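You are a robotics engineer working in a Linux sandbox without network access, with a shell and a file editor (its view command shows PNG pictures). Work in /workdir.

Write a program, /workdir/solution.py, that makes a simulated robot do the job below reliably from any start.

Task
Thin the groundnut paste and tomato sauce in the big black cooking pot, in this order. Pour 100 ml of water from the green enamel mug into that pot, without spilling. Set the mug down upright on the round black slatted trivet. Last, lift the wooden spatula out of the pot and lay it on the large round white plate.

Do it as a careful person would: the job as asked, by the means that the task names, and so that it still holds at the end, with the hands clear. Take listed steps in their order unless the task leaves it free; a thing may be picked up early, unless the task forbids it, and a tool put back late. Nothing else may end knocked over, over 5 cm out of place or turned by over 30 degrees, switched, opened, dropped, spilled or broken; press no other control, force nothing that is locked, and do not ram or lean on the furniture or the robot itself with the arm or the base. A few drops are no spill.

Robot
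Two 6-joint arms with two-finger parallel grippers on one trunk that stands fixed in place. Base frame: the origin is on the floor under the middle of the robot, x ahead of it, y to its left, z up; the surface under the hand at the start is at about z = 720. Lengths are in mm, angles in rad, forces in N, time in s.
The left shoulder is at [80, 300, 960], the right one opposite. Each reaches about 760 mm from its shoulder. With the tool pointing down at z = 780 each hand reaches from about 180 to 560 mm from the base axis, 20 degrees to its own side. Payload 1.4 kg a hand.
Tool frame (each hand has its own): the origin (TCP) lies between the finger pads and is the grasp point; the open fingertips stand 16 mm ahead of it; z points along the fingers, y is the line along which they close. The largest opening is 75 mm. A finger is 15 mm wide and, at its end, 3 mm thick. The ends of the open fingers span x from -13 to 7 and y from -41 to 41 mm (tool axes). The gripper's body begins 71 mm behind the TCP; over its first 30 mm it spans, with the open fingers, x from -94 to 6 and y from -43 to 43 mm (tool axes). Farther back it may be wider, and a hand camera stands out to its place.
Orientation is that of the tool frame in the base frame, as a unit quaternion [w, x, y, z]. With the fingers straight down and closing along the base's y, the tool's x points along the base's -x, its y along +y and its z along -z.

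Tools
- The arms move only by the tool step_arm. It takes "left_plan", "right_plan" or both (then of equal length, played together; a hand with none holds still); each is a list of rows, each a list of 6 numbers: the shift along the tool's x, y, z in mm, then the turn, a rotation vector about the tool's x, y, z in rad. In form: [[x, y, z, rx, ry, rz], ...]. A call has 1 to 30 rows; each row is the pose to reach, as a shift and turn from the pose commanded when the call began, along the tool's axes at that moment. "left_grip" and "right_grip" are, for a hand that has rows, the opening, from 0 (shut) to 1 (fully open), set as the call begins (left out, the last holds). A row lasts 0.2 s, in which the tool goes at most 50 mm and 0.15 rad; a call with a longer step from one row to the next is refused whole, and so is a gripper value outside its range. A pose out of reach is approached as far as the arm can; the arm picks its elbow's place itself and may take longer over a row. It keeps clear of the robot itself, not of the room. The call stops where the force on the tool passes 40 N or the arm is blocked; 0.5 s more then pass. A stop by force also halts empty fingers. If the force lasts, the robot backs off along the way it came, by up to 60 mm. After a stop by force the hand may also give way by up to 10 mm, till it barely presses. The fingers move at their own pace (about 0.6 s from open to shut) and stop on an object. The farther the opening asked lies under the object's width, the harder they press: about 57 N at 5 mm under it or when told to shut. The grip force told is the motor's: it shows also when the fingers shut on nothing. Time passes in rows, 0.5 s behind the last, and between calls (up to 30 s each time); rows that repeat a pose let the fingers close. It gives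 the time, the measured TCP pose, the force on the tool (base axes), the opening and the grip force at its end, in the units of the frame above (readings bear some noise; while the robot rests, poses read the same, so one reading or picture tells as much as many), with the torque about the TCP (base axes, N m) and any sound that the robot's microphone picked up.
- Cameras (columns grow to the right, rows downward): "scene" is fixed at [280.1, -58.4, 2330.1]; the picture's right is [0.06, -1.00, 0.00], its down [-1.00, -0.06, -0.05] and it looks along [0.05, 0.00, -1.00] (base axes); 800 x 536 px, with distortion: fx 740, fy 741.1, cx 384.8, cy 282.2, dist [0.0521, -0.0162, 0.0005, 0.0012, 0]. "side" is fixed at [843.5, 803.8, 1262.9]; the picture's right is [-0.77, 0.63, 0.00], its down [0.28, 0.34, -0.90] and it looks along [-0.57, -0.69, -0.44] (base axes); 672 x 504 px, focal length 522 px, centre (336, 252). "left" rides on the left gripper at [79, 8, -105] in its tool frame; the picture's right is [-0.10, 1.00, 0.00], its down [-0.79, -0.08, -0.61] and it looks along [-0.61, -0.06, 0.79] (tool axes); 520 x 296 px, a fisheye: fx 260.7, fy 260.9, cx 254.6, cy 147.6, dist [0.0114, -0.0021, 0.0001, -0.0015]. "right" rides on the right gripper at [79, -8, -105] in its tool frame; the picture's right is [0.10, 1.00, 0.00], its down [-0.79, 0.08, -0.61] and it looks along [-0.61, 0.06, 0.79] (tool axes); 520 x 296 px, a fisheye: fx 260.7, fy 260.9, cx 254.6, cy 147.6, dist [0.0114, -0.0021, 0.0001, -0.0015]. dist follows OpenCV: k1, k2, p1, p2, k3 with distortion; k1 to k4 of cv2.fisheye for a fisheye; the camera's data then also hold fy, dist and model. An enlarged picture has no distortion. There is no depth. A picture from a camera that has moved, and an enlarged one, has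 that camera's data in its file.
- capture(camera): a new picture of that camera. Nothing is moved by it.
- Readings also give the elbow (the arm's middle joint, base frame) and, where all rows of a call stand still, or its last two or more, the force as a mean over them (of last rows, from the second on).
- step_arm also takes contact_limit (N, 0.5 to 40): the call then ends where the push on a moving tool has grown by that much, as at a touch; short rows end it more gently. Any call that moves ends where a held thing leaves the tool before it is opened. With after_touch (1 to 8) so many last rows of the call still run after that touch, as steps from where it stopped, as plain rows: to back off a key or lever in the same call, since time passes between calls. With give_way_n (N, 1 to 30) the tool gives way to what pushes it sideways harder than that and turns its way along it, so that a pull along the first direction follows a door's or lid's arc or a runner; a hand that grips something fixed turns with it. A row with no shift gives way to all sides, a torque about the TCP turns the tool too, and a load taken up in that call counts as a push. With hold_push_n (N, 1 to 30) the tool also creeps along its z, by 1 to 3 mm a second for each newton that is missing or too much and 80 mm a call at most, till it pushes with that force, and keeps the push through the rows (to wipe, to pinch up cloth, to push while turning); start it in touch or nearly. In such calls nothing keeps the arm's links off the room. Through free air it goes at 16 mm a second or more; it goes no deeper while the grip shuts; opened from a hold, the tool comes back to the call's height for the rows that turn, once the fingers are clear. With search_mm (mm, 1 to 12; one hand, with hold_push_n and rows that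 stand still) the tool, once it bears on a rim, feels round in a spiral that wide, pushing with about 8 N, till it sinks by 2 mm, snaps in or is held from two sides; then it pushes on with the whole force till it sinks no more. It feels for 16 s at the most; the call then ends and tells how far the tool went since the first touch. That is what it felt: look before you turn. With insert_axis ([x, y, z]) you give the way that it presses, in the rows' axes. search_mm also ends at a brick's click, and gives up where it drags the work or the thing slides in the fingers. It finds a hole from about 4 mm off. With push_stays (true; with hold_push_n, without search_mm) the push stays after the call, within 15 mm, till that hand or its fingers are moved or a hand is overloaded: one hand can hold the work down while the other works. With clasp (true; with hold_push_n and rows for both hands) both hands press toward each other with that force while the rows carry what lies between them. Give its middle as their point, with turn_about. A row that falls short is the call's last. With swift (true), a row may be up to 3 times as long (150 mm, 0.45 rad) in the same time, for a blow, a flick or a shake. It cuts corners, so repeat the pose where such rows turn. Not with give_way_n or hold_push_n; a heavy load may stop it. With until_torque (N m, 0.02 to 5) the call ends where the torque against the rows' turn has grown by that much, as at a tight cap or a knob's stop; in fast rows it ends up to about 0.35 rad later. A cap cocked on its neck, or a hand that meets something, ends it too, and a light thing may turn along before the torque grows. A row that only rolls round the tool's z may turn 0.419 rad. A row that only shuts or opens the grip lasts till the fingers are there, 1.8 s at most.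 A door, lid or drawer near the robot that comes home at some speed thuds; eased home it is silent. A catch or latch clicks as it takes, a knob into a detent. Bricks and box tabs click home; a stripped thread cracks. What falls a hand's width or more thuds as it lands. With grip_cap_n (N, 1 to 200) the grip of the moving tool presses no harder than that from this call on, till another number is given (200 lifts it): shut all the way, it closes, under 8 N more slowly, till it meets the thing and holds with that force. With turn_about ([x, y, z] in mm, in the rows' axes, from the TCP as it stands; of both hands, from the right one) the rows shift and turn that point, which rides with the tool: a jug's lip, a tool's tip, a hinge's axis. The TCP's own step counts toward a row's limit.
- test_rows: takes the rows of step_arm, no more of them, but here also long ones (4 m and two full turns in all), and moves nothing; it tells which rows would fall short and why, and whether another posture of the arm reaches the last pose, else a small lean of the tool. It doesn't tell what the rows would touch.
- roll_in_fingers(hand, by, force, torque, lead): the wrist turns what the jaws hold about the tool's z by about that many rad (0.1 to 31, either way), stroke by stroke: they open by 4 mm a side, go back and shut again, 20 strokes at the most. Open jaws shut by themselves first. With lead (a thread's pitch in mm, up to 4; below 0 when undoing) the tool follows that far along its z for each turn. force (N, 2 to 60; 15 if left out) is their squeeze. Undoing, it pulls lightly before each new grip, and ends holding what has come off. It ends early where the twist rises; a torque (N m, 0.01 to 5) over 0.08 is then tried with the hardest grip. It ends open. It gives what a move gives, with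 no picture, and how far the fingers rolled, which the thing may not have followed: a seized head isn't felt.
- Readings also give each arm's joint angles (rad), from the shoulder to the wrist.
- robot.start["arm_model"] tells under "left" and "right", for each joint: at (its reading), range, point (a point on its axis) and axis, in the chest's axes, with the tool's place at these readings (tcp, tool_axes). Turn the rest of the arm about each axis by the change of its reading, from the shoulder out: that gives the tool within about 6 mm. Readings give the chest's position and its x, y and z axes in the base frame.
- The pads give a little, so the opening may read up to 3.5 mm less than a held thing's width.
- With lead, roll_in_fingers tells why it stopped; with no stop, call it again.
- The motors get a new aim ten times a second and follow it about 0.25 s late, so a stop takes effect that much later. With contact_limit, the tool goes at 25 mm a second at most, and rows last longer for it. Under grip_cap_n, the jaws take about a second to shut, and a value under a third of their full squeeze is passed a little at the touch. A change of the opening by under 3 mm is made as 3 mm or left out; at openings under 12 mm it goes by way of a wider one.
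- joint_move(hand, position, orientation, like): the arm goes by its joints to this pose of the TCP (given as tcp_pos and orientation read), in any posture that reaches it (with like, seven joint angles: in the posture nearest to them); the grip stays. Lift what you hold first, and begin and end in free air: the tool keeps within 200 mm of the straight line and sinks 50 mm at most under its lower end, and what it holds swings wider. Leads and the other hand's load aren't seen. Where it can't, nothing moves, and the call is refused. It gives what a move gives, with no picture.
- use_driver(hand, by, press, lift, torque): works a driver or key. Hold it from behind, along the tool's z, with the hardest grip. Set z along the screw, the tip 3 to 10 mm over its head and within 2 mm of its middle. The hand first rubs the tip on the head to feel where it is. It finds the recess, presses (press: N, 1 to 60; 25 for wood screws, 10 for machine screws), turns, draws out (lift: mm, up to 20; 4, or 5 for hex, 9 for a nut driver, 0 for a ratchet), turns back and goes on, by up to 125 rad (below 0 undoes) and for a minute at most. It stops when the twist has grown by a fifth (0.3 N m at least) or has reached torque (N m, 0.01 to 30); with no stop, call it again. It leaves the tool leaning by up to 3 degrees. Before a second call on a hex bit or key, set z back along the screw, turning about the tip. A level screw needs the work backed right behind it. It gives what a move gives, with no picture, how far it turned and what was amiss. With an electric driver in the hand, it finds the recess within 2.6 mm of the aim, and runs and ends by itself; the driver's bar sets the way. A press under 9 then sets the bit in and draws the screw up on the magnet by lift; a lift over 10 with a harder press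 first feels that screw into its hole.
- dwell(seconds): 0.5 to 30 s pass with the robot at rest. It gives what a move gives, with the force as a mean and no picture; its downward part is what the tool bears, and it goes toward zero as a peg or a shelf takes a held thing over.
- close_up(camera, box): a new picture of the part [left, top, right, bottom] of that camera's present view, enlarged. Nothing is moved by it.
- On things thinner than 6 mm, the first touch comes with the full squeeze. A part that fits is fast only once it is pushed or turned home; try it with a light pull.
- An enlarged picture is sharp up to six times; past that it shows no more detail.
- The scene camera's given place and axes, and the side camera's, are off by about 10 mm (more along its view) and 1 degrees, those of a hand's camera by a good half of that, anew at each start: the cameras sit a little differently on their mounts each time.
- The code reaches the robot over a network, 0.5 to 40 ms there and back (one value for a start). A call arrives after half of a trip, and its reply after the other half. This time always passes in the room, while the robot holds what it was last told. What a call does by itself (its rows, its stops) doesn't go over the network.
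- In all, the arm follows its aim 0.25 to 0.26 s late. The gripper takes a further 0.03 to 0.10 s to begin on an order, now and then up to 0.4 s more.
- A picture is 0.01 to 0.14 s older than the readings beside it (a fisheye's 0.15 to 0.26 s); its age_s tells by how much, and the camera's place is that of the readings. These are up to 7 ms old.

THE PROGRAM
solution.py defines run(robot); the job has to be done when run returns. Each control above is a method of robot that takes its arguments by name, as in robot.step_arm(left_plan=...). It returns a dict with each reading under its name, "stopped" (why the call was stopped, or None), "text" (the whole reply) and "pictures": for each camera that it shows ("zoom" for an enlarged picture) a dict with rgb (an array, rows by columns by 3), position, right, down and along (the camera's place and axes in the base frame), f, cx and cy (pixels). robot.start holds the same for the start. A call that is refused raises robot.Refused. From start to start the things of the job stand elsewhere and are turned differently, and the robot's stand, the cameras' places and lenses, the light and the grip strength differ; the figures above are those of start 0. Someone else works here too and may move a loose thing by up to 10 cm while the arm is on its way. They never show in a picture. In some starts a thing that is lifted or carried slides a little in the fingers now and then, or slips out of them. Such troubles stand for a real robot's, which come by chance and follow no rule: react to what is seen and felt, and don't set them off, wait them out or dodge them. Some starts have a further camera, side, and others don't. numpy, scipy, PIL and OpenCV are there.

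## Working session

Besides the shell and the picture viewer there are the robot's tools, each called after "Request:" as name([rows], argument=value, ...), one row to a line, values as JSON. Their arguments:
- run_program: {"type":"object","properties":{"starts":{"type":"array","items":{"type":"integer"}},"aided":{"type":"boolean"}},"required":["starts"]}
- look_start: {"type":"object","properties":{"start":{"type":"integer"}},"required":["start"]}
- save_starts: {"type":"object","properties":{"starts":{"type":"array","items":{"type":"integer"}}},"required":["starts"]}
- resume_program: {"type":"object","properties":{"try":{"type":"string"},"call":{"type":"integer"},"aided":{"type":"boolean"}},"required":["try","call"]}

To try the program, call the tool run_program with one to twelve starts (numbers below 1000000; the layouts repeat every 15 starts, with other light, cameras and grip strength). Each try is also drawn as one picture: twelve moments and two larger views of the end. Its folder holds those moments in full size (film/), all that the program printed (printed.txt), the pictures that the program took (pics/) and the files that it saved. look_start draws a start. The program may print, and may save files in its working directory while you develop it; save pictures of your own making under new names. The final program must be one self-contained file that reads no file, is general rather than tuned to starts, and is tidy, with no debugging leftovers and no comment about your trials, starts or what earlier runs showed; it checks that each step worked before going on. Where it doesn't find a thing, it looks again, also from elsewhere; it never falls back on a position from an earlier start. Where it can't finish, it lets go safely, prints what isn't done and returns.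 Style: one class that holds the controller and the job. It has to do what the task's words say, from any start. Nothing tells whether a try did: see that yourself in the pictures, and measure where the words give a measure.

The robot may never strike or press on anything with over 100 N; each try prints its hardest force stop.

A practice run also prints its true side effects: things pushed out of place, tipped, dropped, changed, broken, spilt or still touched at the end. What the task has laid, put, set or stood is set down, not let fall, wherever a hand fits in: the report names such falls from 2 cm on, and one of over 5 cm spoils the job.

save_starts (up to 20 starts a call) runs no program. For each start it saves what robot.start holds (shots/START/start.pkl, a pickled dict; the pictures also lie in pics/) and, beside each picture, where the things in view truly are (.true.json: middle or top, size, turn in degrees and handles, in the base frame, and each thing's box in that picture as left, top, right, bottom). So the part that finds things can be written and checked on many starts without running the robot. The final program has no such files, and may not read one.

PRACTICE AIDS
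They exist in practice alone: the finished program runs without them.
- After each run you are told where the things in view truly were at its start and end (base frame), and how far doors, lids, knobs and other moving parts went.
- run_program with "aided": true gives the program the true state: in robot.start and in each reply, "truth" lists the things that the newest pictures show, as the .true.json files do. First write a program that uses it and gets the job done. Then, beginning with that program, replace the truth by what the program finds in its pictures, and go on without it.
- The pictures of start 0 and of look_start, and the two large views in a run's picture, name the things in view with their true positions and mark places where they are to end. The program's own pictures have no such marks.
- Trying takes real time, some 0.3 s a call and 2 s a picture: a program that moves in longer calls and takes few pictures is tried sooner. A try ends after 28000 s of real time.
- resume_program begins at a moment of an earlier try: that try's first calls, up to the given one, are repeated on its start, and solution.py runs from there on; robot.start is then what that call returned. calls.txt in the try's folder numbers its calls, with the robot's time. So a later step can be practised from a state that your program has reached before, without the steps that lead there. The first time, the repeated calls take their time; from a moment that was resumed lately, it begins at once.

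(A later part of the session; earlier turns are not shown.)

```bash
        self.steer('left', shift(z=28) @ spot @ hold, 16)
        self.check_hold('left')
        self.look('left')
        self.lower('left', 60)
        self.grip('left', 50)
        self.holding['left'] = None
        self.places['spatula'] = spot
        self.move('left', [shift(z=110) @ self.tool('left')], 16)
        self.survey('plate', 'spatula', 'trivet', 'mug')
        print('spatula off centre', (inv(self.places['plate']) @ self.places['spatula'])[:3, 3])
        self.to_do.pop()

    # ------------------------------------------------------------ the whole job

    def run(self):
        try:
            self.survey('pot', 'plate', 'trivet', 'mug', 'spatula')
            for hand in SHOULDER:
                self.calibrate(hand)
            self.pour_and_stand()
            self.lay_spatula()
        except (RuntimeError, self.robot.Refused) as trouble:
            print(f'Stopped: {trouble}.')
        print('Not done: ' + '; '.join(self.to_do) + '.' if self.to_do else 'The job is done.')


def run(robot):
    Cook(robot).run()
E
cat > hook.py <<'E'


# ======== development logging (not part of the final program)
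import pickle as _pk, sys as _sys, traceback as _tb, time as _tm
np.set_printoptions(precision=1,suppress=True,linewidth=200)
_LOG=[]; _TR=[]
def _who():
    f=_sys._getframe(2); n=[]
    while f:
        if 'self' in f.f_locals and type(f.f_locals['self']).__name__=='Cook' and f.f_code.co_name not in('run','play','tip','<listcomp>'): n.append(f.f_code.co_name)
        f=f.f_back
    return '/'.join(n[::-1][-4:])
class _Proxy:
    def __init__(s,r): s._r=r; s.start=r.start; s.Refused=r.Refused; s._n=0; s._keep('start',{},r.start,'')
    def _keep(s,name,kw,rep,who):
        d={k:v for k,v in rep.items() if k!='pictures'}
        d['pictures']={c:dict({k:v for k,v in p.items() if k!='rgb'},png=cv2.imencode('.png',p['rgb'])[1]) for c,p in (rep.get('pictures') or {}).items()}
        _LOG.append(dict(name=name,kw=kw,rep=d,who=who,fits=[]))
    def __getattr__(s,name):
        def call(**kw):
            who=_who(); rep=getattr(s._r,name)(**kw); s._keep(name,kw,rep,who); i=len(_LOG)-1
            if name=='step_arm':
                h='left' if 'left_plan' in kw else 'right'
                _TR.append(f"{i} t{rep['t']} {who} {h[0]} n{len(kw[h+'_plan'])} p{np.array(rep[h+'_tcp_pos'])} F{np.array(rep[h+'_wrist_force'])} o{rep[h+'_opening']} g{rep[h+'_grip_force']} {rep['stopped'] or ''} {[ (k,rep[k]) for k in rep if 'reach' in k or 'sound' in k or 'heard' in k or 'micro' in k] or ''}")
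            else:
                tr=[f"{t['name'][-7:]}{np.array(t['centre']).astype(int)}y{t.get('yaw')}t{t.get('tilt')}" for t in rep.get('truth') or [] if 'centre' in t and t['name'] in('enamel mug','wooden spatula')]
                _TR.append(f"{i} {who} {name} {kw.get('camera')} {' '.join(tr)}")
            return rep
        return call
_fit0,_wd0,_hh0=fit,water_depth,handle_heading
def fit(view,thing,pose,*a):
    sh,T=_fit0(view,thing,pose,*a); _LOG[-1]['fits'].append((thing,sh,T,view['pose'],view['rgb'].shape,view['f']))
    _TR.append(f"      fit {thing} {sh:.2f} {T[:3,3]} tilt {angle_between(T[:3,2],Z):.1f}@{heading(T[:,2]):.0f} yaw {heading(T[:,0]):.0f} moved {norm(T[:3,3]-pose[:3,3]):.1f}"); return sh,T
def water_depth(*a):
    o=_wd0(*a); _TR.append(f"      water {o[0]:.3f} {o[1]:.1f}"); return o
def handle_heading(*a):
    o=_hh0(*a); _TR.append(f"      handle {o[0]:.2f} {o[1]}"); return o
_stm=Cook.see_tipped_mug
def _stm2(self,*a):
    o=_stm(self,*a); _TR.append(f"      TILT {angle_between(o[1][:3,2],Z):.2f}@{heading(o[1][:,2]):.0f} rel {o[1][:3,3]-self.places['pot'][:3,3]}"); return o
Cook.see_tipped_mug=_stm2
def run(robot):
    t=_tm.process_time()
    try: Cook(_Proxy(robot)).run()
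    except Exception: _TR.append(_tb.format_exc()); print(_tb.format_exc()[-900:])
    finally:
        _TR.append('cpu %.0f'%(_tm.process_time()-t))
        if not getattr(robot,'replay',0): _pk.dump(_LOG,open('log.pkl','wb')); open('trace.txt','w').write('\n'.join(_TR)+'\n')
E
cat > build.sh <<'E'
#!/bin/bash
cd /workdir/dev; if [ "$1" = final ]; then cat src/*.py > ../solution.py; else cat src/*.py hook.py $@ > ../solution.py; fi; python -m py_compile ../solution.py && echo built
E
chmod +x build.sh; ./build.sh
cat > t_dry.py <<'E'
# dry run of the planners with true places (no pictures)
from dv import *
class R:
    Refused=KeyError
    def __init__(s,n): s.start=start(n); s.P={h:tcp(s.start,h) for h in SHOULDER}; s.o={h:75 for h in SHOULDER}; s.t=0; s.worst=99; s.rows=0
    def step_arm(s,**k):
        for h in SHOULDER:
            if h+'_plan' in k:
                Q=[s.P[h]@twist(np.array(r)) for r in k[h+'_plan']]
                for a,b in zip([s.P[h]]+Q,Q):
                    d=untwist(inv(a)@b); assert norm(d[:3])<50 and norm(d[3:])<.15,(d,)
                m=reach_margin(h,np.array(Q)).min(); s.worst=min(s.worst,m); s.P[h]=Q[-1]; s.t+=.2*len(Q)+.5
                if m<3: print('   LOW',h,round(m),[f.name for f in __import__('traceback').extract_stack()[2:-2]])
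            if h+'_grip' in k: s.o[h]=max(k[h+'_grip']*75,6 if h=='right' else 24)
        r=dict(stopped=None,text='')
        for h in SHOULDER: r[h+'_tcp_pos']=s.P[h][:3,3]; r[h+'_orientation']=np.roll(Rotation.from_matrix(s.P[h][:3,:3]).as_quat(),1); r[h+'_opening']=s.o[h]
        return r
class Dry(Cook):
    def look(s,c): return dict(camera=c,pose=s.tool(c)@s.mount[c] if c in s.mount else np.eye(4))
    def calibrate(s,h): s.mount[h]=inv(tcp(s.robot.start,h))@camera_pose(s.robot.start['pictures'][h])
    def spot(s,v,t): s.places.setdefault(t,s.T[t]); return True
    def find(s,v,t,g,*a,**k): return g
    def enlarge(s,v,p): return v
    def bare_heading(s,v): return lambda y: max(0,1-abs(wrap(2*y))/60)+max(0,1-abs(wrap(2*(y-110)))/60)
    def see_tipped_mug(s,pot,g,r): return pot,g
    def lower(s,h,m): s.move(h,[shift(z=-28)@s.command[h]])
    def choose(s,h,o,load=None,ignore=None,enough=28):
        t=time.time(); c=Cook.choose(s,h,o,load,ignore,enough); r=c[0]; room=s.room(h,trace(h,r,30) if len(r)>1 else np.array(r),load,ignore)
        nm=sys._getframe(1).f_code.co_name; k=[x[0] for x in o if x[1] is r][0]
        if room<enough-3 or k>40 and nm!='inspect_mug' or time.time()-t>2: print('   ',nm,'room',round(room),'cost',round(k),'%.1fs'%(time.time()-t))
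        return c
    def plan_pour(s,*a):
        lip,sp=Cook.plan_pour(s,*a); s.info=(lip[:2,3]-s.places['pot'][:2,3],round(heading(lip[:,0])),sp); return lip,sp
fit=lambda v,t,p,*a:(1,p)
water_depth=lambda v,m:(1,38)
import io,contextlib
for n in (map(int,sys.argv[1:]) if sys.argv[1:] else range(15)):
    th=truth(n); r=R(n); c=Dry(r); g=lambda k,z:shift(*th[k]['centre'][:2],z)
    m=th['enamel mug']; c.handle=m['yaw']; pot=g('black cooking pot',838.5)
    c.T=dict(mug=shift(*-16*spin(m['yaw']))@g('enamel mug',798.5),pot=pot,plate=g('dinner plate',744),trivet=g('trivet',738),spatula=shift(pot[0,3]-60,pot[1,3]-73,816)@turn(Z,64)@turn(Y,34))
    print('layout',n); t=time.time(); o=io.StringIO()
    with contextlib.redirect_stdout(o): c.run()
    print(*[l+'\n' for l in o.getvalue().split('\n') if l.startswith(('  ','Stop'))],end=''); print('   t',round(r.t),'cpu',round(time.time()-t),'pour',getattr(c,'info',None),'sp yaw',round(heading(c.places['spatula'][:,0])))
E
time python t_dry.py
```

```text
built
layout 0
Stopped: 'enamel'.
   t 11 cpu 0 pour None sp yaw 64
layout 1
Stopped: 'enamel'.
   t 11 cpu 0 pour None sp yaw 64
layout 2
Stopped: 'enamel'.
   t 12 cpu 0 pour None sp yaw 64
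layout 3
Stopped: 'enamel'.
   t 12 cpu 0 pour None sp yaw 64
layout 4
Stopped: 'enamel'.
   t 12 cpu 0 pour None sp yaw 64
layout 5
Stopped: 'enamel'.
   t 12 cpu 0 pour None sp yaw 64
layout 6
Stopped: 'enamel'.
   t 12 cpu 0 pour None sp yaw 64
layout 7
Stopped: 'enamel'.
   t 12 cpu 0 pour None sp yaw 64
layout 8
Stopped: 'enamel'.
   t 13 cpu 0 pour None sp yaw 64
layout 9
Stopped: 'enamel'.
   t 12 cpu 0 pour None sp yaw 64
layout 10
Stopped: 'enamel'.
   t 12 cpu 0 pour None sp yaw 64
layout 11
Stopped: 'enamel'.
   t 12 cpu 0 pour None sp yaw 64
layout 12
Stopped: 'enamel'.
   t 12 cpu 0 pour None sp yaw 64
layout 13
Stopped: 'enamel'.
   t 12 cpu 0 pour None sp yaw 64
layout 14
Stopped: 'enamel'.
   t 12 cpu 0 pour None sp yaw 64
real	0m0.871s
user	0m0.794s
sys	0m0.125s
```

```bash
cd /workdir; ls -la . dev dev/src runs; wc -l dev/src/* dev/*.py; cat dev/build.sh
```

```text
.:
total 92
drwxr-xr-x  9 agent agent  4096 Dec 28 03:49 .
drwxr-xr-x 22 root  root   4096 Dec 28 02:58 ..
drwxr-xr-x  2 agent agent  4096 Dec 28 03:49 __pycache__
drwxr-xr-x  3 agent agent  4096 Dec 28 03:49 dev
drwxr-xr-x  2 agent agent  4096 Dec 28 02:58 pics
drwxr-xr-x  7 agent agent  4096 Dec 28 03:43 runs
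drwxr-xr-x 22 agent agent  4096 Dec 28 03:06 shots
-rw-r--r--  1 agent agent 54629 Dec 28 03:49 solution.py
drwxr-xr-x  3 agent agent  4096 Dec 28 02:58 start0
drwxr-xr-x  2 agent agent  4096 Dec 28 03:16 view

dev:
total 124
drwxr-xr-x 3 agent agent 4096 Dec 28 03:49 .
drwxr-xr-x 9 agent agent 4096 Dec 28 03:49 ..
-rwxr-xr-x 1 agent agent  187 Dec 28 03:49 build.sh
-rw-r--r-- 1 agent agent 1415 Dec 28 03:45 dv.py
-rw-r--r-- 1 agent agent 2609 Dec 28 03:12 exp2.py
-rw-r--r-- 1 agent agent 6106 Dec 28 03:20 exp3.py
-rw-r--r-- 1 agent agent 2971 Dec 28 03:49 hook.py
-rw-r--r-- 1 agent agent 1482 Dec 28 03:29 io_.py
-rw-r--r-- 1 agent agent 5325 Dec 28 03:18 lib.py
-rw-r--r-- 1 agent agent  709 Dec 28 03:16 mont.py
-rw-r--r-- 1 agent agent  390 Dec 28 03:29 show.py
drwxr-xr-x 2 agent agent 4096 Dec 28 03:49 src
-rw-r--r-- 1 agent agent  917 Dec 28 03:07 summ.py
-rw-r--r-- 1 agent agent 3020 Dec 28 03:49 t_dry.py
-rw-r--r-- 1 agent agent  466 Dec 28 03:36 t_fing.py
-rw-r--r-- 1 agent agent 2348 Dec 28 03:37 t_fing2.py
-rw-r--r-- 1 agent agent 1056 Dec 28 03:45 t_fit.py
-rw-r--r-- 1 agent agent  866 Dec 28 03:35 t_geo.py
-rw-r--r-- 1 agent agent 1341 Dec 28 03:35 t_geo2.py
-rw-r--r-- 1 agent agent 1098 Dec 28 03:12 t_ik.py
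-rw-r--r-- 1 agent agent  907 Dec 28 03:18 t_jug.py
-rw-r--r-- 1 agent agent 1801 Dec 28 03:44 t_lev.py
-rw-r--r-- 1 agent agent 1598 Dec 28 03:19 t_obs.py
-rw-r--r-- 1 agent agent 1861 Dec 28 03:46 t_obs2.py
-rw-r--r-- 1 agent agent 1835 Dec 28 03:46 t_plan.py
-rw-r--r-- 1 agent agent 1995 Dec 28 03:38 t_rad.py
-rw-r--r-- 1 agent agent 1237 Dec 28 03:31 t_ring.py
-rw-r--r-- 1 agent agent 1457 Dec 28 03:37 t_scene.py
-rw-r--r-- 1 agent agent 4033 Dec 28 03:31 vis.py

dev/src:
total 68
drwxr-xr-x 2 agent agent  4096 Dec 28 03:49 .
drwxr-xr-x 3 agent agent  4096 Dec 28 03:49 ..
-rw-r--r-- 1 agent agent  3150 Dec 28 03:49 a_geom.py
-rw-r--r-- 1 agent agent 10113 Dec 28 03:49 b_vis.py
-rw-r--r-- 1 agent agent  5334 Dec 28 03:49 c_arm.py
-rw-r--r-- 1 agent agent 33061 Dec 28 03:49 d_job.py

runs:
total 28
drwxr-xr-x 7 agent agent 4096 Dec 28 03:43 .
drwxr-xr-x 9 agent agent 4096 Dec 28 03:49 ..
drwxr-xr-x 4 agent agent 4096 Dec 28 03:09 002_start2
drwxr-xr-x 4 agent agent 4096 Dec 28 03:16 003_start2
drwxr-xr-x 4 agent agent 4096 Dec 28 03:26 004_start0
drwxr-xr-x 4 agent agent 4096 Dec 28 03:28 004_start11
drwxr-xr-x 4 agent agent 4096 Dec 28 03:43 005_start0
    93 dev/src/a_geom.py
   198 dev/src/b_vis.py
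   101 dev/src/c_arm.py
   618 dev/src/d_job.py
    26 dev/dv.py
    45 dev/exp2.py
    82 dev/exp3.py
    48 dev/hook.py
    33 dev/io_.py
   103 dev/lib.py
    14 dev/mont.py
     9 dev/show.py
    13 dev/summ.py
    43 dev/t_dry.py
     8 dev/t_fing.py
    47 dev/t_fing2.py
    13 dev/t_fit.py
    14 dev/t_geo.py
    23 dev/t_geo2.py
    21 dev/t_ik.py
    16 dev/t_jug.py
    22 dev/t_lev.py
    25 dev/t_obs.py
    26 dev/t_obs2.py
    27 dev/t_plan.py
    28 dev/t_rad.py
    20 dev/t_ring.py
    18 dev/t_scene.py
    72 dev/vis.py
  1806 total
#!/bin/bash
cd /workdir/dev; if [ "$1" = final ]; then cat src/*.py > ../solution.py; else cat src/*.py hook.py $@ > ../solution.py; fi; python -m py_compile ../solution.py && echo built
```

```bash
cd /workdir/dev; cat src/a_geom.py src/b_vis.py
```

```text
"""Pour 100 ml of water from the mug into the pot, stand the mug on the trivet, lay the spatula on the plate.

The scene camera gives rough places.  The hand cameras, calibrated on their own fingertips, give exact ones:
known outlines (rims, the spatula) are fitted to the edges in their pictures.  The right hand pinches the mug's
wall and pours, while the left hand's camera measures the mug's tilt; the left hand then moves the spatula.
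Lengths are in mm, volumes in ml, forces in N, and angles in degrees wherever they are written out.
"""
import itertools

import cv2
import numpy as np
from scipy.ndimage import gaussian_filter1d
from scipy.optimize import brentq
from scipy.spatial.transform import Rotation

X, Y, Z = np.eye(3)
inv, norm = np.linalg.inv, np.linalg.norm

POUR_ML = 100.0
TABLE_Z = 720.0
MUG_RIM, MUG_BEAD, MUG_BORE, MUG_HEIGHT = 43.2, 1.45, 38.9, 78.5
MUG_FLOOR, STAIN_DEPTH, LIP_RADIUS, LIP_GAIN = 76.0, 24.4, 43.2, 2.5
POT_BORE, POT_HEIGHT = 141.0, 118.5
PLATE_RADIUS, PLATE_HEIGHT = 135.5, 24.0
TRIVET_RADIUS, TRIVET_HEIGHT = 91.0, 18.0
# Half the spatula's width along its length, from the handle's end to the blade's edge.
SPATULA = np.array([[-165, 12.6], [-60, 11.8], [20, 11.2], [39, 12.2], [51, 15.5], [64, 22.3], [78, 28.3],
                    [98, 31.7], [124, 33.2], [145, 33.2]])
# The outline of one open finger as its camera sees it (tool frame), from the inner edge round the tip.
FINGER = np.array([[-38.3, 37.5, -28], [-6.5, 37.5, 16], [3.9, 37.5, 16], [3.9, 40.6, 16], [3, 46.1, -9.9],
                   [3, 53.8, -28]])


# ---------------------------------------------------------------- geometry

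def unit(v):
    return v / norm(v, axis=-1, keepdims=True)


def shift(x=0.0, y=0.0, z=0.0):
    pose = np.eye(4)
    pose[:3, 3] = x, y, z
    return pose


def twist(move):
    """The pose made of a shift and a rotation vector."""
    pose = shift(*move[:3])
    pose[:3, :3] = Rotation.from_rotvec(move[3:]).as_matrix()
    return pose


def untwist(pose):
    return np.r_[pose[:3, 3], Rotation.from_matrix(pose[:3, :3]).as_rotvec()]


def turn(axis, degrees):
    return twist(np.r_[0, 0, 0, unit(np.asarray(axis, float)) * np.radians(degrees)])


def apply(pose, points):
    return points @ pose[:3, :3].T + pose[:3, 3]


def spin(degrees):
    """The level unit vector (or vectors) at this heading."""
    angle = np.radians(degrees)
    return np.stack([np.cos(angle), np.sin(angle), np.zeros_like(angle)], -1)


def heading(v):
    return np.degrees(np.arctan2(v[1], v[0]))


def wrap(degrees):
    return (degrees + 180) % 360 - 180


def angle_between(a, b):
    return np.degrees(np.arccos(np.clip(unit(a) @ unit(b), -1, 1)))


def fingers_down(yaw, pitch):
    """The tool's orientation with its fingers pitched forward from straight down, heading along yaw."""
    return turn(Z, yaw) @ turn(Y, 180 - pitch)


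def facing(pose, yaw):
    """The pose of a round thing, turned about its own axis so that its x heads along yaw."""
    side = unit(np.cross(pose[:3, 2], spin(yaw)))
    turned = pose.copy()
    turned[:3, 0], turned[:3, 1] = np.cross(side, pose[:3, 2]), side
    return turned

# ---------------------------------------------------------------- pictures

def camera_pose(picture):
    pose = shift(*picture['position'])
    pose[:3, :3] = Rotation.from_matrix(np.array([picture[k] for k in ('right', 'down', 'along')]).T).as_matrix()
    return pose


def project(view, points):
    """The pixels of points of the base frame."""
    local = (points - view['pose'][:3, 3]) @ view['pose'][:3, :3]
    depth = local[..., 2:]
    if view.get('model') == 'fisheye':
        radius = norm(local[..., :2], axis=-1, keepdims=True) + 1e-9
        angle = np.arctan2(radius, depth)
        flat = local[..., :2] / radius * angle * np.polyval([*view['dist'][::-1], 1], angle ** 2)
    else:
        flat = local[..., :2] / np.maximum(depth, 1e-3)
        if view.get('model') == 'radial':
            k1, k2, p1, p2, k3 = view['dist']
            square = np.minimum((flat ** 2).sum(-1, keepdims=True), 1)
            flat = flat * (np.polyval([k3, k2, k1, 1], square) + 2 * (flat @ [p2, p1])[..., None]) + square * [p2, p1]
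    return flat * [view['f'], view.get('fy', view['f'])] + [view['cx'], view['cy']]


def sample(image, pixels):
    """The image's values at a grid of pixels; not a number outside it."""
    return cv2.remap(image, pixels.astype(np.float32), None, cv2.INTER_LINEAR, borderValue=(np.nan,) * 4)


def ring(radius, bead, inner, outer):
    """The outline of a round rim.

    inner and outer weigh its two edges, each on the far and on the near side; above zero if the rim is darker.
    """
    out = spin(np.arange(0, 360, 3))

    def outline(eye):
        sight = unit(eye - radius * out)
        side = unit(np.cross(np.cross(Z, out), sight)) * np.sign(eye[2])
        near = (sight * out).sum(1, keepdims=True) > 0.35
        edges = [(radius * out + sign * bead * side, np.where(near, weights[1], weights[0]) * sign * side)
                 for sign, weights in ((-1, inner), (1, outer)) if weights]
        return tuple(np.concatenate(part) for part in zip(*edges))
    return outline


def polyline(corners, spacing):
    """Evenly spaced points on a line through the corners, with the line's direction at each."""
    run = np.r_[0, np.cumsum(norm(np.diff(corners, axis=0), axis=1))]
    at = np.arange(spacing / 2, run[-1], spacing)
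    points = np.stack([np.interp(at, run, axis) for axis in corners.T], -1)
    return points, unit(np.diff(corners, axis=0))[np.searchsorted(run, at) - 1]


def spatula_outline(eye):
    half = np.c_[SPATULA, np.zeros(len(SPATULA))]
    points, along = polyline(np.r_[half[::-1], half * [1, -1, 1]], 3.0)
    return points, unit(np.cross(along, points - eye)) * np.sign(eye[2])


def finger_outline(eye):
    parts = []
    for side in (1, -1):
        points, along = polyline(FINGER * [1, side, 1], 1.5)
        parts.append((points, side * unit(np.cross(along, points - eye))))
    return tuple(np.concatenate(part) for part in zip(*parts))


# Each outline, with the channel of the picture in which it shows best.
OUTLINES = {
    'mug': (ring(MUG_RIM, MUG_BEAD, (1, 0.1), (0.15, 1)), 'enamel'),
    'pot': (ring(POT_BORE + 0.7, 0.7, (-1, -1), None), 'steel'),
    'plate': (ring(PLATE_RADIUS, 0, None, (-1, -1)), 'steel'),
    'trivet': (ring(TRIVET_RADIUS, 0, None, (1, 0.5)), 'red'),
    'spatula': (spatula_outline, 'wood'),
    'fingers': (finger_outline, 'red'),
}


def search(view, thing, poses, reach, step, scales=(1,), level=True):
    """Slide a thing's outline over the picture, from each of the poses; give the best score and its pose.

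    It slides in the thing's own plane if level, or else across the line of sight, and is also tried nearer and farther.
    """
    outline, image = OUTLINES[thing]
    best = -1.0, poses[0]
    for pose in poses:
        plane = pose.copy()
        if not level:
            plane[:3, 2] = unit(view['pose'][:3, 3] - pose[:3, 3])
            plane = facing(plane, heading(plane[:, 2]) + 90)
        eye, local = inv(plane)[:3] @ view['pose'][:, 3], inv(plane) @ pose
        points, across = outline(inv(local)[:3] @ np.r_[eye, 1])
        flat, nudged = (eye + (p - eye) * eye[2] / (eye[2] - p[:, 2:])
                        for p in (apply(local, points), apply(local, points + 0.01 * across)))
        ways = (unit(nudged - flat) * norm(across, axis=1)[:, None] / norm(across, axis=1).sum())[:, :2]
        size = np.ceil(abs(flat[:, :2]).max(0) * max(scales) / step).astype(int) + 2
        slide = int(reach / step)
        grid = np.stack(np.meshgrid(*(np.arange(-n - slide, n + slide + 1) * step for n in size), [0]), -1)[:, :, 0]
        shades = cv2.GaussianBlur(sample(view[image], project(view, apply(plane, grid))), (5, 5), 0.9)
        slope = np.nan_to_num(np.stack(np.gradient(shades)[::-1], -1) / (abs(shades[..., None]) + 15))
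        slope /= norm(slope, axis=-1, keepdims=True) + 0.04
        for scale in scales:
            kernel = np.zeros((2 * size[1] + 1, 2 * size[0] + 1, 2), np.float32)
            columns, rows = (np.round(flat[:, :2] * scale / step).astype(int) + size).T
            np.add.at(kernel, (rows, columns), ways)
            _, score, _, spot = cv2.minMaxLoc(cv2.matchTemplate(slope, kernel, cv2.TM_CCORR))
            if score > best[0]:
                centre = np.r_[(np.array(spot) - slide) * step, 0]
                best = score, plane @ shift(*(eye + (centre - eye) / scale)) @ local
    return best


def nearest_edges(image, pixels, normals, band):
    """How far along its normal each pixel lies from an edge that brightens that way, and how clear that edge is."""
    offsets = np.arange(-band - 1, band + 1.1, 0.5)
    profiles = sample(image, pixels[:, None] + offsets[:, None] * normals[:, None])
    rise = np.nan_to_num(np.gradient(profiles, axis=1) / (abs(profiles).mean(1, keepdims=True) + 15))
    peaks = rise[:, 1:-1] * (rise[:, 1:-1] >= rise[:, :-2]) * (rise[:, 1:-1] > rise[:, 2:])
    rows, index = np.arange(len(rise)), (peaks * np.exp(-0.5 * (offsets[1:-1] / band) ** 2)).argmax(1)
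    before, top, after = (rise[rows, index + k] for k in range(3))
    finer = np.clip((before - after) / np.minimum(before - 2 * top + after, -1e-9), -2, 2) / 4
    return offsets[index + 1] + finer, np.clip(peaks[rows, index] / 0.04, 0, 1)


def fit(view, thing, pose, bands, spread):
    """Move an outline onto the nearest edges; give the share of it that then lies on one, and its pose.

    bands are the ever narrower reaches (mm) of the search; spread says how far the pose may go, in mm along
    its axes and in degrees about them.
    """
    first, (outline, image) = pose, OUTLINES[thing]
    spread = np.array(spread) * np.repeat([1, np.pi / 180], 3)
    smooth = cv2.GaussianBlur(view[image], (5, 5), 0.7)
    for band in np.repeat(bands, 2):
        points, across = outline(inv(pose)[:3] @ view['pose'][:, 3])
        pixels = project(view, apply(pose, points))
        normals = (project(view, apply(pose, points + 0.01 * unit(across))) - pixels) * 100
        band, normals = max(2.0, band * np.median(norm(normals, axis=1))), unit(normals)
        gaps, clarity = nearest_edges(smooth, pixels, normals, band)
        effect = np.stack([((project(view, apply(pose @ twist(nudge), points)) - pixels) * normals).sum(1)
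                           for nudge in np.diag(spread) * 1e-4], -1) * 1e4
        strain, tolerance, move = untwist(inv(first) @ pose) / spread, max(0.4, band / 5), np.zeros(6)
        for _ in range(10):
            weight = norm(across, axis=1) * clarity / (tolerance ** 2 + (gaps - effect @ move) ** 2)
            move = np.linalg.solve((effect.T * weight) @ effect + np.eye(6), (effect.T * weight) @ gaps - strain)
        pose = pose @ twist(move * spread)
    on_edge = (clarity > 0.2) & (abs(gaps - effect @ move) < 2.5 * tolerance)
    return np.average(on_edge, weights=norm(across, axis=1)), pose


def make_view(picture, pose):
    """A picture with its camera's pose and the channels that outlines are sought in."""
    rgb = picture['rgb'].astype(np.float32)
    red, green, blue = np.moveaxis(rgb, -1, 0)
    return dict(picture, rgb=rgb, pose=pose, red=red, steel=blue, wood=0.2 * red + 1.3 * green - blue,
                enamel=rgb.mean(-1) + 4 * np.maximum(green - np.maximum(red, blue) - 2, 0))


def leaning(pose, degrees):
    """The pose, and the pose tipped to each of eight sides."""
    return [pose] + [pose @ turn(spin(way), degrees) for way in range(0, 360, 45)]


def greenness(rgb):
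    return (rgb[..., 1] - np.maximum(rgb[..., 0], rgb[..., 2])) / (rgb[..., 1] + 20)


def handle_heading(view, mug):
    """Which way the mug's handle points, from a picture taken high above it."""
    ways = np.arange(360)
    grid = np.arange(56, 72, 2)[:, None, None] * spin(ways) - 22 * Z
    green = np.nan_to_num(greenness(sample(view['rgb'], project(view, mug[:3, 3] + grid)))) > 0.06
    share = gaussian_filter1d(green.mean(0), 3, mode='wrap')
    return share.max(), wrap(ways[(share - gaussian_filter1d(share, 20, mode='wrap')).argmax()])


def water_depth(view, mug):
    """How far below the rim the water meets the far wall, which is bluer under it; with the step's clearness."""
    mug = facing(mug, heading(mug[:3, 3] - view['pose'][:3, 3]))
    eye = inv(mug)[:3] @ view['pose'][:, 3]
    depths = np.arange(10, MUG_FLOOR, 0.2)
    wall = MUG_BORE * spin(np.arange(-55, 55.1, 0.5)) - depths[:, None, None] * Z
    passage = eye + (wall - eye) * eye[2] / (eye[2] - wall[..., 2:])
    colour = np.log(sample(view['rgb'], project(view, apply(mug, wall))) + 5)
    colour[norm(passage, axis=-1) > MUG_BORE - 1] = np.nan
    seen = np.isfinite(colour[..., 0]).sum(1) > 60
    depths, colour = depths[seen], colour[seen]
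    change = np.diff(colour @ [-1, 0.3, 0.7], axis=0)
    tint = np.r_[0, np.cumsum(np.nanmean(np.clip(change, -0.05, 0.05), axis=1))]
    rise = gaussian_filter1d(tint, 2.5, order=1)
    lag = np.arange(len(tint))
    step = tint[np.minimum(lag + 5, lag[-1])] - tint[np.maximum(lag - 5, 0)]
    step[abs(depths - STAIN_DEPTH - 1.5) < 3] *= 0.3
    near = abs(lag - step.argmax()) <= 5
    return step.max(), depths[(rise * near).argmax()]
```

```bash
cd /workdir/dev; cat src/c_arm.py; cat hook.py dv.py io_.py t_dry.py
```

```text
# ---------------------------------------------------------------- the arms

SHOULDER = {'left': np.array([60.0, 300.0, 960.0]), 'right': np.array([60.0, -300.0, 960.0])}
BEAM = np.array([[-65.0, -430.0, 840.0], [170.0, 430.0, 900.0]])
# Balls (x, y, z, radius) that stand for the hand and for the things that it carries, each in its own frame.
HAND_BALLS = np.array([[-15, 45, -55, 25], [-15, -45, -55, 25], [-44, 0, -85, 50], [-44, 0, -150, 42],
                       [-100, 0, -165, 45], [35, 0, -112, 15], [92, 0, -112, 24]], float)
MUG_BALLS = np.array([[*(28 * spin(way))[:2], z, 17] for way in range(0, 360, 45) for z in (-14, -65)])
HANDLE_BALLS = np.array([[60, 0, -25, 16], [55, 0, -50, 16]], float)
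SPATULA_BALLS = np.array([[x, 0, 0, 12] for x in range(-155, 70, 25)] + [[x, y, 0, 10] for x in (95, 125, 158)
                                                                        for y in (-24, 24)], float)


def placed(pose, balls):
    """Balls as they lie when their frame has this pose, or each of these poses."""
    centres = balls[:, :3] @ np.swapaxes(pose[..., :3, :3], -1, -2) + pose[..., None, :3, 3]
    return np.concatenate([centres, np.broadcast_to(balls[:, 3:], centres.shape[:-1] + (1,))], -1)


def reach_margin(hand, poses):
    """How far the tool's poses lie inside the arm's reach, in mm, with a joint's 0.01 rad counted as 2 mm."""
    x, z = poses[..., :3, 0], poses[..., :3, 2]
    wrist = poses[..., :3, 3] - 166.2 * z - 44.3 * x - SHOULDER[hand]
    ahead = unit(wrist * [1, 1, 0])
    side = np.cross(Z, ahead)
    pitch = np.arctan2((z * ahead).sum(-1), z[..., 2]) % (2 * np.pi)
    link = np.sin(pitch)[..., None] * ahead + np.cos(pitch)[..., None] * Z
    hinge = np.cross(side, link)
    roll = np.arctan2((np.cross(hinge, x) * z).sum(-1), (hinge * x).sum(-1))
    lean = np.arcsin(np.clip((z * side).sum(-1), -1, 1))
    out, up = ((wrist - 74 * link) * ahead).sum(-1) - 20, (wrist - 74 * link)[..., 2]
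    upper, lower, span = 264.0, 252.2, np.hypot(out, up)
    elbow = np.arccos(np.clip((span ** 2 - upper ** 2 - lower ** 2) / (2 * upper * lower), -1, 1))
    bend = pitch - np.arctan2(out, up) + np.arctan2(lower * np.sin(elbow), upper + lower * np.cos(elbow)) - elbow - 0.24
    joints = np.min([1.536 - abs(bend), 1.536 - abs(lean), 2.059 - abs(roll), 2.75 - elbow], 0)
    return np.minimum(2 * (upper + lower - span), 200 * joints)


def about_shoulder(hand, degrees):
    return shift(*SHOULDER[hand]) @ turn(Z, degrees) @ shift(*-SHOULDER[hand])


def bearing(hand, pose):
    """The heading of a pose's origin as seen from the hand's shoulder."""
    return heading(pose[:3, 3] - SHOULDER[hand])


def sweep(hand, start, end, fractions):
    """Poses on the way from start to end, swinging round the shoulder."""
    first, last = bearing(hand, start), bearing(hand, end)
    start, end = about_shoulder(hand, -first) @ start, about_shoulder(hand, -last) @ end
    fractions = np.asarray(fractions)[:, None]
    swing = Rotation.from_rotvec(np.radians(first + fractions * (last - first)) * Z).as_matrix()
    twisted = start[:3, :3] @ Rotation.from_rotvec(fractions * untwist(inv(start) @ end)[3:]).as_matrix()
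    arm = start[:3, 3] + fractions * (end - start)[:3, 3] - SHOULDER[hand]
    poses = np.tile(np.eye(4), (len(fractions), 1, 1))
    poses[:, :3, :3], poses[:, :3, 3] = swing @ twisted, (swing @ arm[..., None])[..., 0] + SHOULDER[hand]
    return poses


def trace(hand, route, step, ease=False):
    """Poses along a route, step mm (or a quarter as many degrees) apart; closer at its ends if eased."""
    legs = list(zip(route, route[1:]))
    moves = [untwist(inv(start) @ end) for start, end in legs]
    marks = np.cumsum([0] + [max(norm(move[:3]), 4 * np.degrees(norm(move[3:])), 1e-3) for move in moves])
    count = int(np.ceil(marks[-1] / step)) + 2 * ease
    speed = np.minimum(np.minimum(np.arange(count, 0, -1), np.arange(1, count + 1)), 3 if ease else 1)
    at = np.interp(np.cumsum(speed) / speed.sum() * marks[-1], marks, np.arange(len(marks)))
    leg = np.minimum(at.astype(int), len(legs) - 1)
    return np.concatenate([sweep(hand, *legs[k], at[leg == k] - k) for k in np.unique(leg)])


def offset_by(pose, offset):
    """The pose shifted, and turned about its own origin, along the base's axes."""
    moved = pose.copy()
    moved[..., :3, :3] = Rotation.from_rotvec(offset[..., 3:]).as_matrix() @ pose[..., :3, :3]
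    moved[..., :3, 3] += offset[..., :3]
    return moved


def offset_between(pose, goal):
    return np.r_[(goal - pose)[:3, 3], Rotation.from_matrix(goal[:3, :3] @ pose[:3, :3].T).as_rotvec()]


# ---------------------------------------------------------------- water

def volume_at(depth):
    """The water in the upright mug when it stands this far below the rim."""
    return np.pi * MUG_BORE ** 2 * (MUG_FLOOR - depth) / 1000


def volume_held(tilt):
    """The water that stays in the mug at this tilt."""
    across = np.linspace(-MUG_BORE, MUG_BORE, 200)
    height = np.clip(MUG_FLOOR + LIP_GAIN - (LIP_RADIUS - across) * np.tan(np.radians(tilt)), 0, MUG_FLOOR)
    return np.average(height, weights=np.sqrt(np.maximum(MUG_BORE ** 2 - across ** 2, 0))) * np.pi * MUG_BORE ** 2 / 1000


def tilt_holding(volume):
    return brentq(lambda tilt: volume_held(tilt) - np.clip(volume, 1, volume_held(1) - 1), 1, 89)


# ======== development logging (not part of the final program)
import pickle as _pk, sys as _sys, traceback as _tb, time as _tm
np.set_printoptions(precision=1,suppress=True,linewidth=200)
_LOG=[]; _TR=[]
def _who():
    f=_sys._getframe(2); n=[]
    while f:
        if 'self' in f.f_locals and type(f.f_locals['self']).__name__=='Cook' and f.f_code.co_name not in('run','play','tip','<listcomp>'): n.append(f.f_code.co_name)
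        f=f.f_back
    return '/'.join(n[::-1][-4:])
class _Proxy:
    def __init__(s,r): s._r=r; s.start=r.start; s.Refused=r.Refused; s._n=0; s._keep('start',{},r.start,'')
    def _keep(s,name,kw,rep,who):
        d={k:v for k,v in rep.items() if k!='pictures'}
        d['pictures']={c:dict({k:v for k,v in p.items() if k!='rgb'},png=cv2.imencode('.png',p['rgb'])[1]) for c,p in (rep.get('pictures') or {}).items()}
        _LOG.append(dict(name=name,kw=kw,rep=d,who=who,fits=[]))
    def __getattr__(s,name):
        def call(**kw):
            who=_who(); rep=getattr(s._r,name)(**kw); s._keep(name,kw,rep,who); i=len(_LOG)-1
            if name=='step_arm':
                h='left' if 'left_plan' in kw else 'right'
                _TR.append(f"{i} t{rep['t']} {who} {h[0]} n{len(kw[h+'_plan'])} p{np.array(rep[h+'_tcp_pos'])} F{np.array(rep[h+'_wrist_force'])} o{rep[h+'_opening']} g{rep[h+'_grip_force']} {rep['stopped'] or ''} {[ (k,rep[k]) for k in rep if 'reach' in k or 'sound' in k or 'heard' in k or 'micro' in k] or ''}")
            else:
                tr=[f"{t['name'][-7:]}{np.array(t['centre']).astype(int)}y{t.get('yaw')}t{t.get('tilt')}" for t in rep.get('truth') or [] if 'centre' in t and t['name'] in('enamel mug','wooden spatula')]
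                _TR.append(f"{i} {who} {name} {kw.get('camera')} {' '.join(tr)}")
            return rep
        return call
_fit0,_wd0,_hh0=fit,water_depth,handle_heading
def fit(view,thing,pose,*a):
    sh,T=_fit0(view,thing,pose,*a); _LOG[-1]['fits'].append((thing,sh,T,view['pose'],view['rgb'].shape,view['f']))
    _TR.append(f"      fit {thing} {sh:.2f} {T[:3,3]} tilt {angle_between(T[:3,2],Z):.1f}@{heading(T[:,2]):.0f} yaw {heading(T[:,0]):.0f} moved {norm(T[:3,3]-pose[:3,3]):.1f}"); return sh,T
def water_depth(*a):
    o=_wd0(*a); _TR.append(f"      water {o[0]:.3f} {o[1]:.1f}"); return o
def handle_heading(*a):
    o=_hh0(*a); _TR.append(f"      handle {o[0]:.2f} {o[1]}"); return o
_stm=Cook.see_tipped_mug
def _stm2(self,*a):
    o=_stm(self,*a); _TR.append(f"      TILT {angle_between(o[1][:3,2],Z):.2f}@{heading(o[1][:,2]):.0f} rel {o[1][:3,3]-self.places['pot'][:3,3]}"); return o
Cook.see_tipped_mug=_stm2
def run(robot):
    t=_tm.process_time()
    try: Cook(_Proxy(robot)).run()
    except Exception: _TR.append(_tb.format_exc()); print(_tb.format_exc()[-900:])
    finally:
        _TR.append('cpu %.0f'%(_tm.process_time()-t))
        if not getattr(robot,'replay',0): _pk.dump(_LOG,open('log.pkl','wb')); open('trace.txt','w').write('\n'.join(_TR)+'\n')
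from scipy.optimize import least_squares
import sys,time,pickle,glob,json
from io_ import *
for _f in sorted(glob.glob('/workdir/dev/src/*.py')): exec(compile(open(_f).read(),_f,'exec'))
np.set_printoptions(precision=2,suppress=True,linewidth=170)
def V(p): return make_view(p,camera_pose(p))
def overlay(v,items,scale=1,gamma=1):
    im=(255*(v['rgb']/255)**gamma).astype(np.uint8)
    if scale!=1: im=cv2.resize(im,None,fx=scale,fy=scale,interpolation=cv2.INTER_CUBIC)
    im=np.ascontiguousarray(im)
    for o,T,*col in items:
        if isinstance(o,str): o=OUTLINES[o][0]
        pts=apply(T,o(inv(T)[:3]@v['pose'][:,3])[0]) if callable(o) else apply(T,o)
        for u,w in (project(v,pts)+.5)*scale-.5:
            if abs(u)<1e4 and abs(w)<1e4: cv2.circle(im,(int(u*16),int(w*16)),12,col[0] if col else (255,0,255),-1,cv2.LINE_AA,4)
    return im
def tcp(r,h):
    q=r[h+'_orientation']; T=shift(*r[h+'_tcp_pos']); T[:3,:3]=Rotation.from_quat([q[1],q[2],q[3],q[0]]).as_matrix(); return T

def strip(v,T,R,bead,span):
    T=facing(T,heading(T[:3,3]-v['pose'][:3,3])); eye=inv(T)[:3]@v['pose'][:,3]
    out=spin(np.arange(-180,180,.25)); side=unit(np.cross(np.cross(Z,out),eye-R*out))
    g=R*out+np.linspace(-span,span,100)[:,None,None]*side
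    im=np.nan_to_num(sample(v['rgb'],project(v,apply(T,g)))); im=255*(im/255)**.7
    for o in(-bead,bead): im[int((o+span)*49.5/span+.5),::6]=(255,0,0)
    return im
import json,pickle,glob,cv2,numpy as np
def load(f):
    p=json.load(open(f.replace('.png','.json')))
    p={k:(np.array(v,float) if isinstance(v,list) else v) for k,v in p.items()}
    p['rgb']=cv2.imread(f)[...,::-1].copy(); return p
def start(s): return pickle.load(open(f'/workdir/shots/{s}/start.pkl','rb'))
def truth(s):
    th={}
    for f in glob.glob(f'/workdir/shots/{s}/pics/*.true.json'):
        for t in json.load(open(f))['things']:
            if 'centre' in t: th[t['name']]=t
    return th
def log(run):
    L=pickle.load(open(f'/workdir/runs/{run}/log.pkl','rb'))
    for e in L: e['pic']['rgb']=cv2.imdecode(e.pop('png'),1)
    return L
def tagged(run): return {e['tag']:e for e in log(run)}
def tr(e,n):
    for t in e['truth'] or []:
        if t['name']==n and 'centre' in t: return t
def montage(out,ims,cols,w,labs=None):
    r=[]
    for k,i in enumerate(ims):
        if i.ndim==2: i=np.dstack([i]*3)
        i=np.ascontiguousarray(i.astype(np.uint8)); s=w/i.shape[1]
        i=cv2.resize(i,(w,int(i.shape[0]*s)),interpolation=cv2.INTER_AREA if s<1 else cv2.INTER_CUBIC)
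        if labs: cv2.putText(i,str(labs[k]),(3,14),0,0.5,(255,255,0),1)
        r.append(i)
    rows=[]
    for k in range(0,len(r),cols):
        q=r[k:k+cols]; h=max(i.shape[0] for i in q)
        rows.append(np.hstack([np.pad(i,((0,h-i.shape[0]),(0,0),(0,0))) for i in q]+[np.zeros((h,w,3),np.uint8)]*(cols-len(q))))
    cv2.imwrite('/workdir/view/'+out,np.vstack(rows)[...,::-1])
# dry run of the planners with true places (no pictures)
from dv import *
class R:
    Refused=KeyError
    def __init__(s,n): s.start=start(n); s.P={h:tcp(s.start,h) for h in SHOULDER}; s.o={h:75 for h in SHOULDER}; s.t=0; s.worst=99; s.rows=0
    def step_arm(s,**k):
        for h in SHOULDER:
            if h+'_plan' in k:
                Q=[s.P[h]@twist(np.array(r)) for r in k[h+'_plan']]
                for a,b in zip([s.P[h]]+Q,Q):
                    d=untwist(inv(a)@b); assert norm(d[:3])<50 and norm(d[3:])<.15,(d,)
                m=reach_margin(h,np.array(Q)).min(); s.worst=min(s.worst,m); s.P[h]=Q[-1]; s.t+=.2*len(Q)+.5
                if m<3: print('   LOW',h,round(m),[f.name for f in __import__('traceback').extract_stack()[2:-2]])
            if h+'_grip' in k: s.o[h]=max(k[h+'_grip']*75,6 if h=='right' else 24)
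        r=dict(stopped=None,text='')
        for h in SHOULDER: r[h+'_tcp_pos']=s.P[h][:3,3]; r[h+'_orientation']=np.roll(Rotation.from_matrix(s.P[h][:3,:3]).as_quat(),1); r[h+'_opening']=s.o[h]
        return r
class Dry(Cook):
    def look(s,c): return dict(camera=c,pose=s.tool(c)@s.mount[c] if c in s.mount else np.eye(4))
    def calibrate(s,h): s.mount[h]=inv(tcp(s.robot.start,h))@camera_pose(s.robot.start['pictures'][h])
    def spot(s,v,t): s.places.setdefault(t,s.T[t]); return True
    def find(s,v,t,g,*a,**k): return g
    def enlarge(s,v,p): return v
    def bare_heading(s,v): return lambda y: max(0,1-abs(wrap(2*y))/60)+max(0,1-abs(wrap(2*(y-110)))/60)
    def see_tipped_mug(s,pot,g,r): return pot,g
    def lower(s,h,m): s.move(h,[shift(z=-28)@s.command[h]])
    def choose(s,h,o,load=None,ignore=None,enough=28):
        t=time.time(); c=Cook.choose(s,h,o,load,ignore,enough); r=c[0]; room=s.room(h,trace(h,r,30) if len(r)>1 else np.array(r),load,ignore)
        nm=sys._getframe(1).f_code.co_name; k=[x[0] for x in o if x[1] is r][0]
        if room<enough-3 or k>40 and nm!='inspect_mug' or time.time()-t>2: print('   ',nm,'room',round(room),'cost',round(k),'%.1fs'%(time.time()-t))
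        return c
    def plan_pour(s,*a):
        lip,sp=Cook.plan_pour(s,*a); s.info=(lip[:2,3]-s.places['pot'][:2,3],round(heading(lip[:,0])),sp); return lip,sp
fit=lambda v,t,p,*a:(1,p)
water_depth=lambda v,m:(1,38)
import io,contextlib
for n in (map(int,sys.argv[1:]) if sys.argv[1:] else range(15)):
    th=truth(n); r=R(n); c=Dry(r); g=lambda k,z:shift(*th[k]['centre'][:2],z)
    m=th['enamel mug']; c.handle=m['yaw']; pot=g('black cooking pot',838.5)
    c.T=dict(mug=shift(*-16*spin(m['yaw']))@g('enamel mug',798.5),pot=pot,plate=g('dinner plate',744),trivet=g('trivet',738),spatula=shift(pot[0,3]-60,pot[1,3]-73,816)@turn(Z,64)@turn(Y,34))
    print('layout',n); t=time.time(); o=io.StringIO()
    with contextlib.redirect_stdout(o): c.run()
    print(*[l+'\n' for l in o.getvalue().split('\n') if l.startswith(('  ','Stop'))],end=''); print('   t',round(r.t),'cpu',round(time.time()-t),'pour',getattr(c,'info',None),'sp yaw',round(heading(c.places['spatula'][:,0])))
```

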